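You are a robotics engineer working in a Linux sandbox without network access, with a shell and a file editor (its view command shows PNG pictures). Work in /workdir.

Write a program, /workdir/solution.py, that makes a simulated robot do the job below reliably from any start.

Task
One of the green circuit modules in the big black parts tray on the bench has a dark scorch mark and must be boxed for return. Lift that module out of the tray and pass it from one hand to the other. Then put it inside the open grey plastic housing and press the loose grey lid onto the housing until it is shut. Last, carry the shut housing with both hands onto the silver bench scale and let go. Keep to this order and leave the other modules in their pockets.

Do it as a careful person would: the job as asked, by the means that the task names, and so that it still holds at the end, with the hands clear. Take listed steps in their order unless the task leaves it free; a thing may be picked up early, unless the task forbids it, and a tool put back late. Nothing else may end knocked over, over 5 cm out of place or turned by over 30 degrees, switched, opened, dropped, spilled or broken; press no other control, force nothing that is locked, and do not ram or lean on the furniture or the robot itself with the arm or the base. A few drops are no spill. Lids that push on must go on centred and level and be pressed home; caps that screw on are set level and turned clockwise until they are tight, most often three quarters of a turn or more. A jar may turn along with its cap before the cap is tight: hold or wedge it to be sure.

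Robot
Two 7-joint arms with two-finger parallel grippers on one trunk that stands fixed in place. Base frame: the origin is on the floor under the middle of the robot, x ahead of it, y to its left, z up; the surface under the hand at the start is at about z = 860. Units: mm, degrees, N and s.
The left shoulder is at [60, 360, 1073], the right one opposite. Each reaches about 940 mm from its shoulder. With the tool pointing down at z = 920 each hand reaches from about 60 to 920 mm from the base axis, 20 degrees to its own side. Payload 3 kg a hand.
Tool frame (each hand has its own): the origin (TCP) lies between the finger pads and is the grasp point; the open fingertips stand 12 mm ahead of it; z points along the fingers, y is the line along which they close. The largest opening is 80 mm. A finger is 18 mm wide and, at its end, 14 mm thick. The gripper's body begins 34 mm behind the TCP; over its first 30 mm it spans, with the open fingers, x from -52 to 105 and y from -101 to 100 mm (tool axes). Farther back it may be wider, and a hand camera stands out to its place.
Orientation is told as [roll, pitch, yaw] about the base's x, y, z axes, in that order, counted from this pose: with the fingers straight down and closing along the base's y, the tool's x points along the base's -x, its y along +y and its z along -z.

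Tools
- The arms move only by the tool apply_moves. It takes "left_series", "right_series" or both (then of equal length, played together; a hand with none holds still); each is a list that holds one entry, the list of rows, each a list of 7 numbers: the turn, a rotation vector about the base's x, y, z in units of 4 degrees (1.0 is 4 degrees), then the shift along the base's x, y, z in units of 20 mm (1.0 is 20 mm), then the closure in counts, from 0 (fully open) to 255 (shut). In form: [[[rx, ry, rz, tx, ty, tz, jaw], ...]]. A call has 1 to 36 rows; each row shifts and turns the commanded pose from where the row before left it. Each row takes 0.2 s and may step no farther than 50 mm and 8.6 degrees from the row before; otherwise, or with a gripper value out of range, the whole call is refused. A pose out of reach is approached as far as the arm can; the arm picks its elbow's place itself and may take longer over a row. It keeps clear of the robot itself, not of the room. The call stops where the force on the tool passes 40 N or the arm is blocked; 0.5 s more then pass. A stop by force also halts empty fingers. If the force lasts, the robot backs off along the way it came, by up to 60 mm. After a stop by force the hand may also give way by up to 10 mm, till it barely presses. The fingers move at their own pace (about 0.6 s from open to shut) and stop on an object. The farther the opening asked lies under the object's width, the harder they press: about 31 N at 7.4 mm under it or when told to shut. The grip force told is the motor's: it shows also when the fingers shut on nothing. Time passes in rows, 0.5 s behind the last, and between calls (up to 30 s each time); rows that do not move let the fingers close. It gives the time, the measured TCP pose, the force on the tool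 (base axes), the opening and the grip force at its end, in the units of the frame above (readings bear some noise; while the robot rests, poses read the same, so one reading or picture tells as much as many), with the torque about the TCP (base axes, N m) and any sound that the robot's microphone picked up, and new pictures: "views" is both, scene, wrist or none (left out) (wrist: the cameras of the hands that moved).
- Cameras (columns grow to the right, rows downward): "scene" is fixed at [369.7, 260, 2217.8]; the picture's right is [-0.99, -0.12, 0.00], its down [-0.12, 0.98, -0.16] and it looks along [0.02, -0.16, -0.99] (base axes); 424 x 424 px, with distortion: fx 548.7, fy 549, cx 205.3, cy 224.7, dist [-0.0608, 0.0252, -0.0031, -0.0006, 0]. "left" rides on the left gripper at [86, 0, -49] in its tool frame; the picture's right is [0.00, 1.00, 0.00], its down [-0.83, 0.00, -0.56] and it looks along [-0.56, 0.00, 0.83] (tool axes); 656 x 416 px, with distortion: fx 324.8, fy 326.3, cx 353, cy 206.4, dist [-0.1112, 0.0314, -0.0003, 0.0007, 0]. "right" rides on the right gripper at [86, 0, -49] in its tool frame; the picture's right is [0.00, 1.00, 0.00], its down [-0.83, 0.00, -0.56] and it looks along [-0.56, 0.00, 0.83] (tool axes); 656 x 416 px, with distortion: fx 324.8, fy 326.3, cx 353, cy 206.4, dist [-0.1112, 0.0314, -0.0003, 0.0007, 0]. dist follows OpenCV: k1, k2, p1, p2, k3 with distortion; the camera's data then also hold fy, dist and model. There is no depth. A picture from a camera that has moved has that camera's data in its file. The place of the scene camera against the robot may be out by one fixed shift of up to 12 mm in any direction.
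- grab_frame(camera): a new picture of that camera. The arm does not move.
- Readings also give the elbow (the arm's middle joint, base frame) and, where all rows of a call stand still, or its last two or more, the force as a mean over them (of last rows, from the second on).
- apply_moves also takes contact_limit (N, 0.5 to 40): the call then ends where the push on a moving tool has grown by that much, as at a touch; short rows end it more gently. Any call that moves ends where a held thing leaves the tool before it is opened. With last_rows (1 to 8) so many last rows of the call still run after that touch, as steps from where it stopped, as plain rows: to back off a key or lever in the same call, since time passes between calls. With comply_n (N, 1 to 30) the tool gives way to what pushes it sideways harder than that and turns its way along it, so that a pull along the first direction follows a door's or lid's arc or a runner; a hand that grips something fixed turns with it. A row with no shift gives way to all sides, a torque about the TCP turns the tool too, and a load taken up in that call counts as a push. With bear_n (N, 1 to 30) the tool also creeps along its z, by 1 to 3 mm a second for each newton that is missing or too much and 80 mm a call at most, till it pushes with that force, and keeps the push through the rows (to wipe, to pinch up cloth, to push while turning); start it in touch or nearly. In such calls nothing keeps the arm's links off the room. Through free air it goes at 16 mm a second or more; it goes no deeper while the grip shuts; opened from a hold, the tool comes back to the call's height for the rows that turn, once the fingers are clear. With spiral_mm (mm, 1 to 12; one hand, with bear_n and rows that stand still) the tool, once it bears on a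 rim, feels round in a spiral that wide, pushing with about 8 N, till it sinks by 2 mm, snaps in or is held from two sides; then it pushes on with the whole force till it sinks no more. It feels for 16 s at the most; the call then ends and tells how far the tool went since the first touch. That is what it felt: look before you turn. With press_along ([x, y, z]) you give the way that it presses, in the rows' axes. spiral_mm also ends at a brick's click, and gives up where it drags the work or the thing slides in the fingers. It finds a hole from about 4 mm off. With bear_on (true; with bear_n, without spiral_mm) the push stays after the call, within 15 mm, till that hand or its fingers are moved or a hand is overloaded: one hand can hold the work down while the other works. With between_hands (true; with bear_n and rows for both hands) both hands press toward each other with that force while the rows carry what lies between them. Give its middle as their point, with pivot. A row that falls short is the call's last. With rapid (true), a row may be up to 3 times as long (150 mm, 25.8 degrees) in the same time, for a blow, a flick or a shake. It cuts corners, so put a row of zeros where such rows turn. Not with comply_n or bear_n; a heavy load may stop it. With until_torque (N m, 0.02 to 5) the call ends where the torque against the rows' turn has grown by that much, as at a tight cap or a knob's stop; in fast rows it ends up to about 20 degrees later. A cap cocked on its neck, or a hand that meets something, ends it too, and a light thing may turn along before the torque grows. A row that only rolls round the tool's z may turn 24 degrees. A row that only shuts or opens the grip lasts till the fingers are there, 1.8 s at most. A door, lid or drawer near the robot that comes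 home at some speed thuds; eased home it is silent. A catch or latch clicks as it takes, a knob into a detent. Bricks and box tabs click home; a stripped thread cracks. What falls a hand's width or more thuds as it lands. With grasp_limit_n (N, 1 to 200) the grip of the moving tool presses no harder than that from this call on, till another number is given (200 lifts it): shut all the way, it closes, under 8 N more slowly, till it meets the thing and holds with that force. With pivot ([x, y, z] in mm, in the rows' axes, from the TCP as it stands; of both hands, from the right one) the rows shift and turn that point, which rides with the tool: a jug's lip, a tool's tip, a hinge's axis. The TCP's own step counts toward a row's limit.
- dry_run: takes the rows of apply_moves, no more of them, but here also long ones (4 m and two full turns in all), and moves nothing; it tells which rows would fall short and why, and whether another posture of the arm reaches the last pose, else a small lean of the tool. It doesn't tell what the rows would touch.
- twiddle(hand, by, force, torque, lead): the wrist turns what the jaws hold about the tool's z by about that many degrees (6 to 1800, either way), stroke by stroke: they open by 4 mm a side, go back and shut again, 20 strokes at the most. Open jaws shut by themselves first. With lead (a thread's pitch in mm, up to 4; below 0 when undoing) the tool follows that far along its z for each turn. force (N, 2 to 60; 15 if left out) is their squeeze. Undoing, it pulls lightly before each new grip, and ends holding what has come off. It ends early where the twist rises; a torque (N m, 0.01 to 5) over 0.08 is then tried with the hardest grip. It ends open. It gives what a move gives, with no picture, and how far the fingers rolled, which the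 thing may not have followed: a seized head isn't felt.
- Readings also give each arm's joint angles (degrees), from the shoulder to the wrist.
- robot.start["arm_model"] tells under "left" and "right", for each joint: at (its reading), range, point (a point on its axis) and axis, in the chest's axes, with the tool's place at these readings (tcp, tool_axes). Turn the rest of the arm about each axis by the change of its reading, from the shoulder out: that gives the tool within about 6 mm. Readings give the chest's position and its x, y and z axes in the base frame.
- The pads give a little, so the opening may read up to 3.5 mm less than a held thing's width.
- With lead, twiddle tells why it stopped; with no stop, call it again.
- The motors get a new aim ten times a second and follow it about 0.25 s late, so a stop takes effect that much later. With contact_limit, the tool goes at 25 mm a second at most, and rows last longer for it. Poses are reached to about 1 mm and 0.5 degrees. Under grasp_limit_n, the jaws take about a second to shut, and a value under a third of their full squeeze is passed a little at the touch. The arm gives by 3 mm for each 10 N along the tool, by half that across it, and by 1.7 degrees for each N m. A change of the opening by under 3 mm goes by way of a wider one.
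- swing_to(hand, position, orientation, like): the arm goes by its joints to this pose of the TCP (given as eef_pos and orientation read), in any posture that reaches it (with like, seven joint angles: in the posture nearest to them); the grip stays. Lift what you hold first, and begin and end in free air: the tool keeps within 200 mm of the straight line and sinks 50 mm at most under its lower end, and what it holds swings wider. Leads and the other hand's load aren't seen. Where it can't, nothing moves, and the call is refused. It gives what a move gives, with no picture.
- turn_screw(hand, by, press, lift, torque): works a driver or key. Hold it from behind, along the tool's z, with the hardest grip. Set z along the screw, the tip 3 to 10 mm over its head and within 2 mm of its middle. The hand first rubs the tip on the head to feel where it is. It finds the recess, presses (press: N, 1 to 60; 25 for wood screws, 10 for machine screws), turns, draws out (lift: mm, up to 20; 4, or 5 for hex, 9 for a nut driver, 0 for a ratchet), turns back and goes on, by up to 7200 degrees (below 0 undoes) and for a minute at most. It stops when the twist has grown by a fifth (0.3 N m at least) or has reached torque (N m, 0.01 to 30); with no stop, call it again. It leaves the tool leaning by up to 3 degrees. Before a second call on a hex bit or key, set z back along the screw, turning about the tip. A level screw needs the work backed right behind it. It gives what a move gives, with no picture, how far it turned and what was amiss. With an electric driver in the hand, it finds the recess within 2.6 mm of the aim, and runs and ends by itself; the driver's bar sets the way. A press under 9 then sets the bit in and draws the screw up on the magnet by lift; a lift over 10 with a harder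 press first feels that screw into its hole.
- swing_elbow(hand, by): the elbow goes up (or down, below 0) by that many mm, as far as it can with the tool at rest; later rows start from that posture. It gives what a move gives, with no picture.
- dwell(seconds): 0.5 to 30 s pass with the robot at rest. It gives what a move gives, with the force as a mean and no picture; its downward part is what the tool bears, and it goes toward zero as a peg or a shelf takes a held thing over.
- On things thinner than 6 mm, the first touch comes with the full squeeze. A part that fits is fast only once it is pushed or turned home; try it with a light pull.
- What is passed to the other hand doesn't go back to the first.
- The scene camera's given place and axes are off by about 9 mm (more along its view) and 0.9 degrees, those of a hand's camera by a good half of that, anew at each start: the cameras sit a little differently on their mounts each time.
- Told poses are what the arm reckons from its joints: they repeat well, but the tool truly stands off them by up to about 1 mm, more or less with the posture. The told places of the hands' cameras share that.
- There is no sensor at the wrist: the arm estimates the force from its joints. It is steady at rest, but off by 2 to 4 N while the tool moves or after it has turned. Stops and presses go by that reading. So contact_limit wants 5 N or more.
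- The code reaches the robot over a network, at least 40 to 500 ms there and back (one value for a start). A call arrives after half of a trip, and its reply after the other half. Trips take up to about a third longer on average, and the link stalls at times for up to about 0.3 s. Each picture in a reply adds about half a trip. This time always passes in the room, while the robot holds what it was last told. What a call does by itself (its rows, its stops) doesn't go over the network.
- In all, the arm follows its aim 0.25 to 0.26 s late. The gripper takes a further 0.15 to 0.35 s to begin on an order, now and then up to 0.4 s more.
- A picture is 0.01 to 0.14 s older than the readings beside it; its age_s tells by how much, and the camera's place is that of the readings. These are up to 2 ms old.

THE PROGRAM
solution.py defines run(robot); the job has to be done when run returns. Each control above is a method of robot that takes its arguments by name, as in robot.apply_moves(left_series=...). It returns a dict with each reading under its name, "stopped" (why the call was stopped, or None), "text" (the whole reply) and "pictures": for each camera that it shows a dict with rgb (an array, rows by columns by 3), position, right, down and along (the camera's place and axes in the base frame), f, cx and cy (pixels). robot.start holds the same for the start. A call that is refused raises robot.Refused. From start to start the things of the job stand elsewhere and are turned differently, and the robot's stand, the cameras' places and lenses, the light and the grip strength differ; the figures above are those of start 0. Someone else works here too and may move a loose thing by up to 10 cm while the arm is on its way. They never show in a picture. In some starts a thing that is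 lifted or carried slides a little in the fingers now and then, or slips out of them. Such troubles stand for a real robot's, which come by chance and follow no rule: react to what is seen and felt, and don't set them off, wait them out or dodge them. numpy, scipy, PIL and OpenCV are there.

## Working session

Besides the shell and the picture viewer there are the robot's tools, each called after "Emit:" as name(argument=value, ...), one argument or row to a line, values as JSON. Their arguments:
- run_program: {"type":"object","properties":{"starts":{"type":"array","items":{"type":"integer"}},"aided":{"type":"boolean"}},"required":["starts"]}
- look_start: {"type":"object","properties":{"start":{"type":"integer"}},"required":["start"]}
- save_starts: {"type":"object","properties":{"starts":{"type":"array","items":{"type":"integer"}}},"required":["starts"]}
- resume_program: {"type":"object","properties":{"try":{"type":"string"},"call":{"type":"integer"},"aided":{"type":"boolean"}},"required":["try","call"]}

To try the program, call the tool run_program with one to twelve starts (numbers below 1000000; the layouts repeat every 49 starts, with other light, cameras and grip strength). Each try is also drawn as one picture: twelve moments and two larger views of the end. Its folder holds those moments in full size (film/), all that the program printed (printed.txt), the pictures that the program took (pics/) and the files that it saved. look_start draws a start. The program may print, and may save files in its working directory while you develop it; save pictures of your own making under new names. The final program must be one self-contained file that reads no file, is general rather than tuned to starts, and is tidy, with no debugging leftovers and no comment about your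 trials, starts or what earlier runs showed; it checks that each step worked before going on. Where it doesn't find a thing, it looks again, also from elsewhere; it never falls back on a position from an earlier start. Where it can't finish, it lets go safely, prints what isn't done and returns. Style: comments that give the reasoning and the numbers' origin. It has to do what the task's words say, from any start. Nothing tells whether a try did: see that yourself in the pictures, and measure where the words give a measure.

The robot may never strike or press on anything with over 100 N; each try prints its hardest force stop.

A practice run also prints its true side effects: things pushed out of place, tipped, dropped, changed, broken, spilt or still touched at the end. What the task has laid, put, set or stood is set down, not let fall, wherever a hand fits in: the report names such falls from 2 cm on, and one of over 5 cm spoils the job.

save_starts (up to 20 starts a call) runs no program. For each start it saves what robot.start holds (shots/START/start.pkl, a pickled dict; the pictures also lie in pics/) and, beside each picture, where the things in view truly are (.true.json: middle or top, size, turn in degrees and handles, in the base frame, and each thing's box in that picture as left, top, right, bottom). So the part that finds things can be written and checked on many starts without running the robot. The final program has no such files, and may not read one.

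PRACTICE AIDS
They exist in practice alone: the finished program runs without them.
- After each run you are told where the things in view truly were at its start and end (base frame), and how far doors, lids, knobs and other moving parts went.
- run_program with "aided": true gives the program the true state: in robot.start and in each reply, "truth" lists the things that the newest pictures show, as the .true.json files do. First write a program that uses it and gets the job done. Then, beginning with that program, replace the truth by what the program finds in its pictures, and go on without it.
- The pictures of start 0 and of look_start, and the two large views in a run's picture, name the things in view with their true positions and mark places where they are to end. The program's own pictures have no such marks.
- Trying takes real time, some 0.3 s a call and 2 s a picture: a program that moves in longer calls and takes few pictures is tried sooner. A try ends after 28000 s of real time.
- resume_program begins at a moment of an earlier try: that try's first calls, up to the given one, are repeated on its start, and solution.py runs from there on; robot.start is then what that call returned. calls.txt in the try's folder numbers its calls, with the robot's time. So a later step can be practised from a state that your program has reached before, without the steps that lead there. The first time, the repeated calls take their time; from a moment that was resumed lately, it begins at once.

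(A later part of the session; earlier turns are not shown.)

View /workdir/runs/036_start339/film.png

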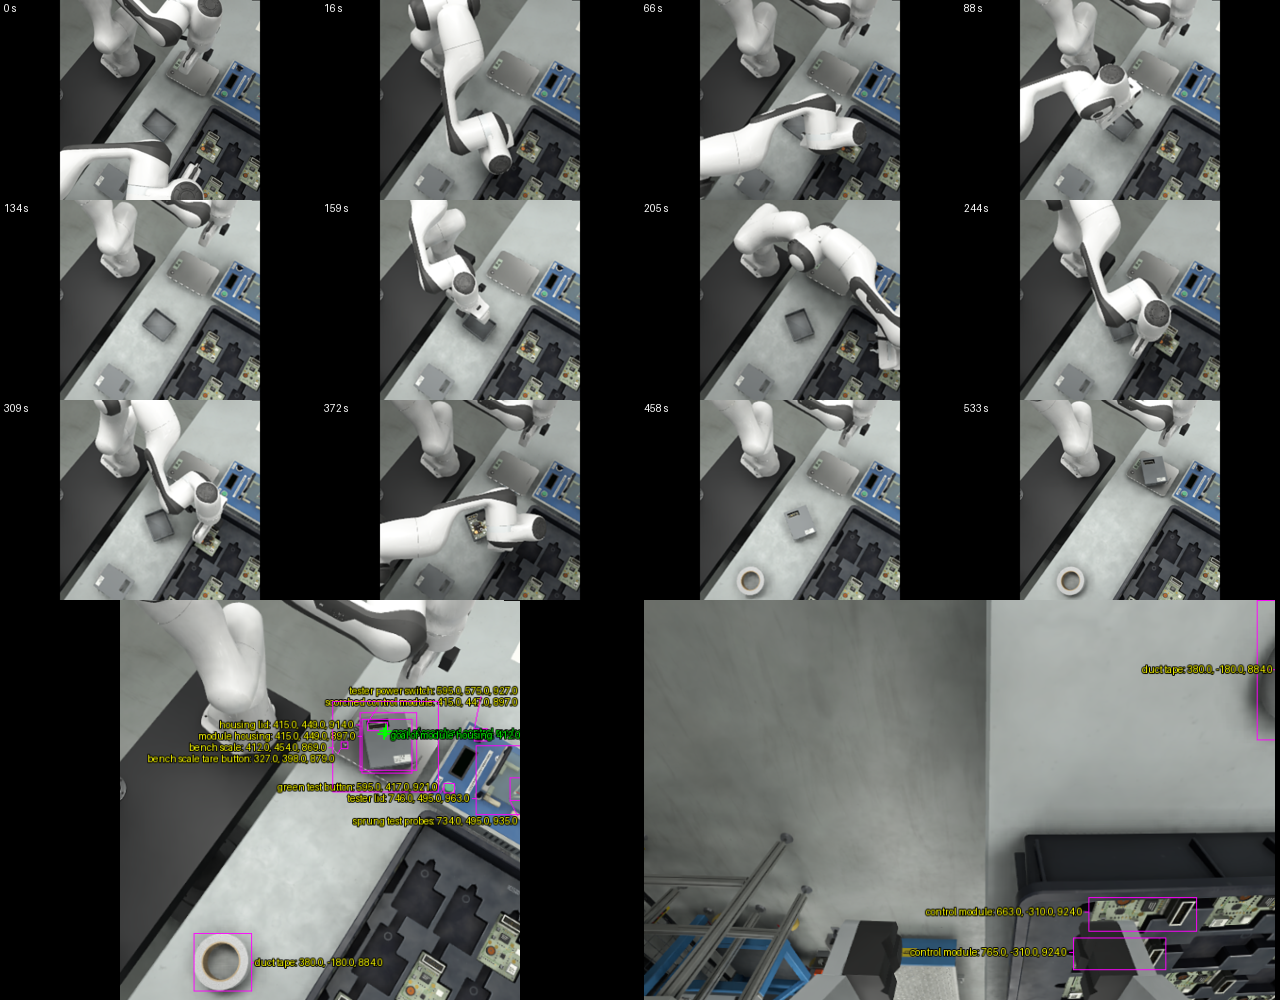

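View /workdir/runs/037_start356/film.png

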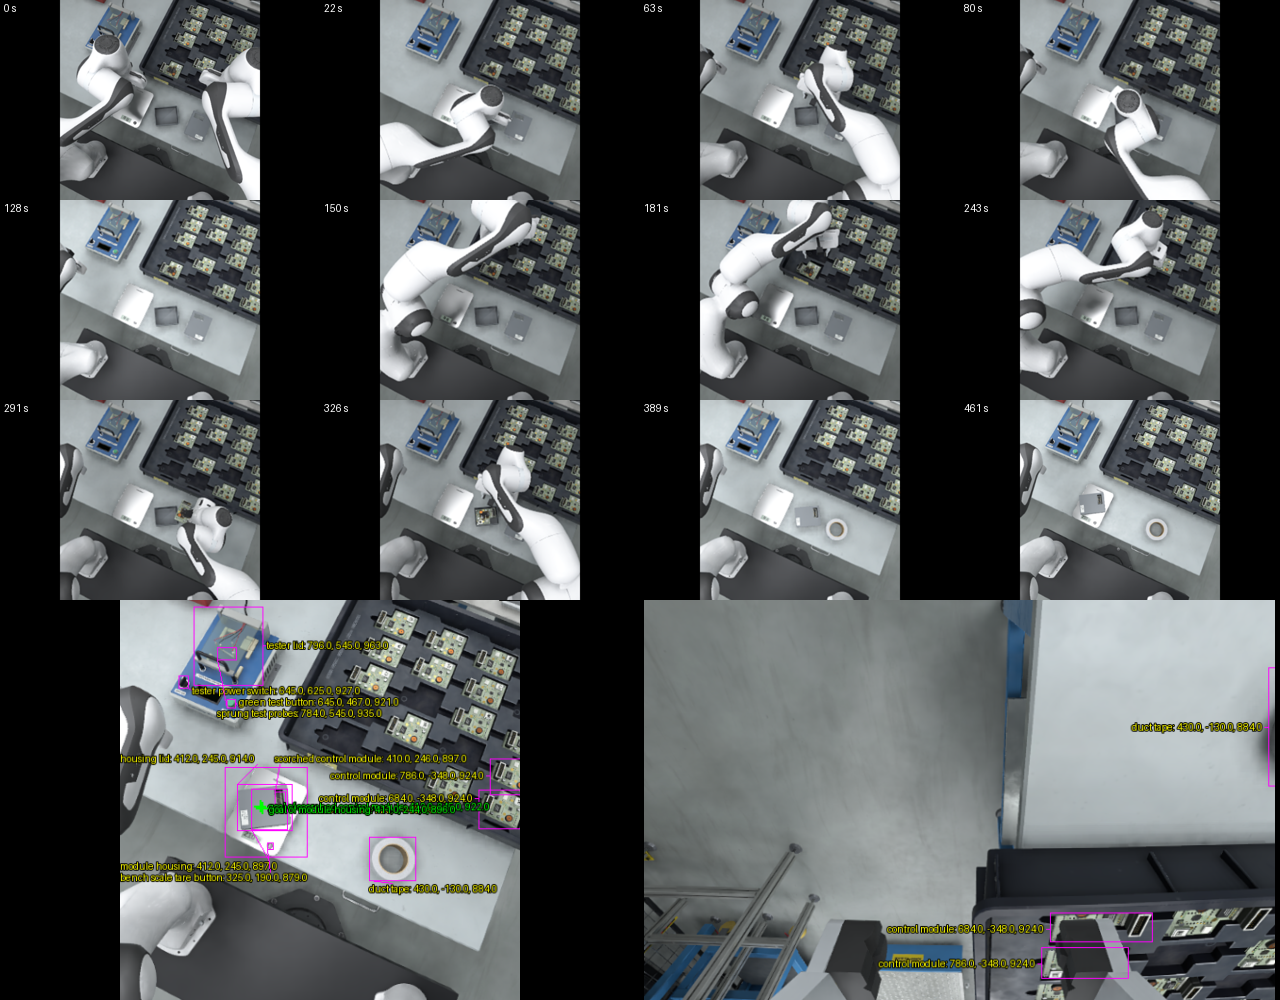

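```bash
cd /workdir && python3 - <<'E'
import cv2,numpy as np
rows=[]
for s,ns in (('036_start339',('088','099','115')),('037_start356',('069','080','096'))):
    r=[]
    for n in ns:
        im=cv2.resize(cv2.imread(f'runs/{s}/pics/{n}_left.png'),None,fx=.66,fy=.66)
        cv2.putText(im,s[-3:]+' '+n,(4,20),0,.7,(0,0,255),2); r.append(im)
    rows.append(np.hstack(r))
cv2.imwrite('view/slips_v2.png',np.vstack(rows))
E
```

```text
(no output)
```

View /workdir/view/slips_v2.png

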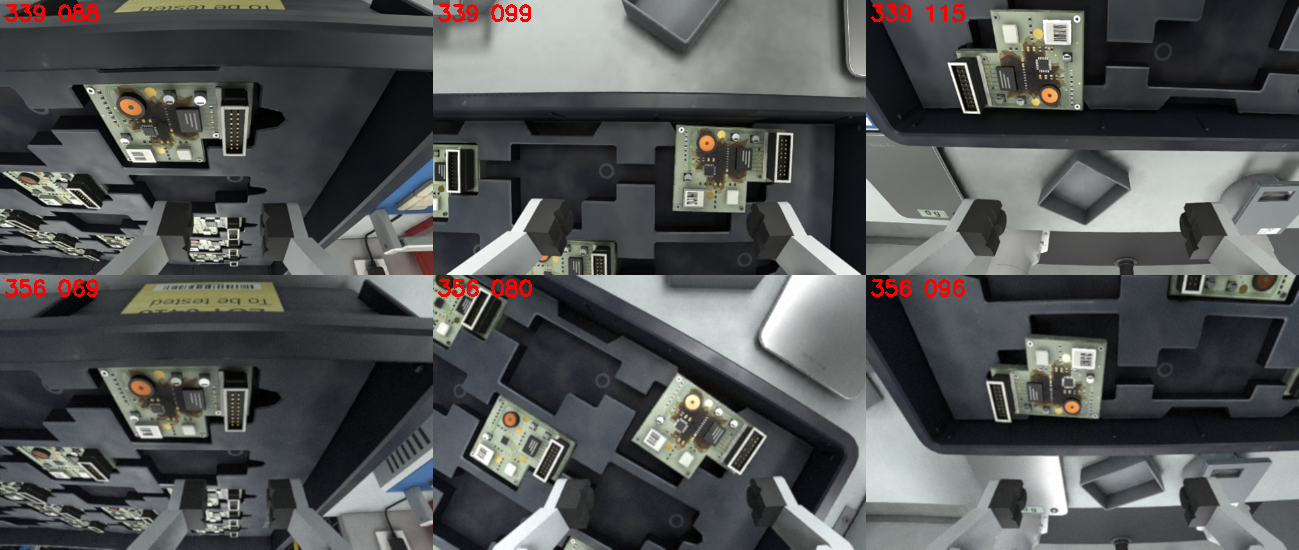

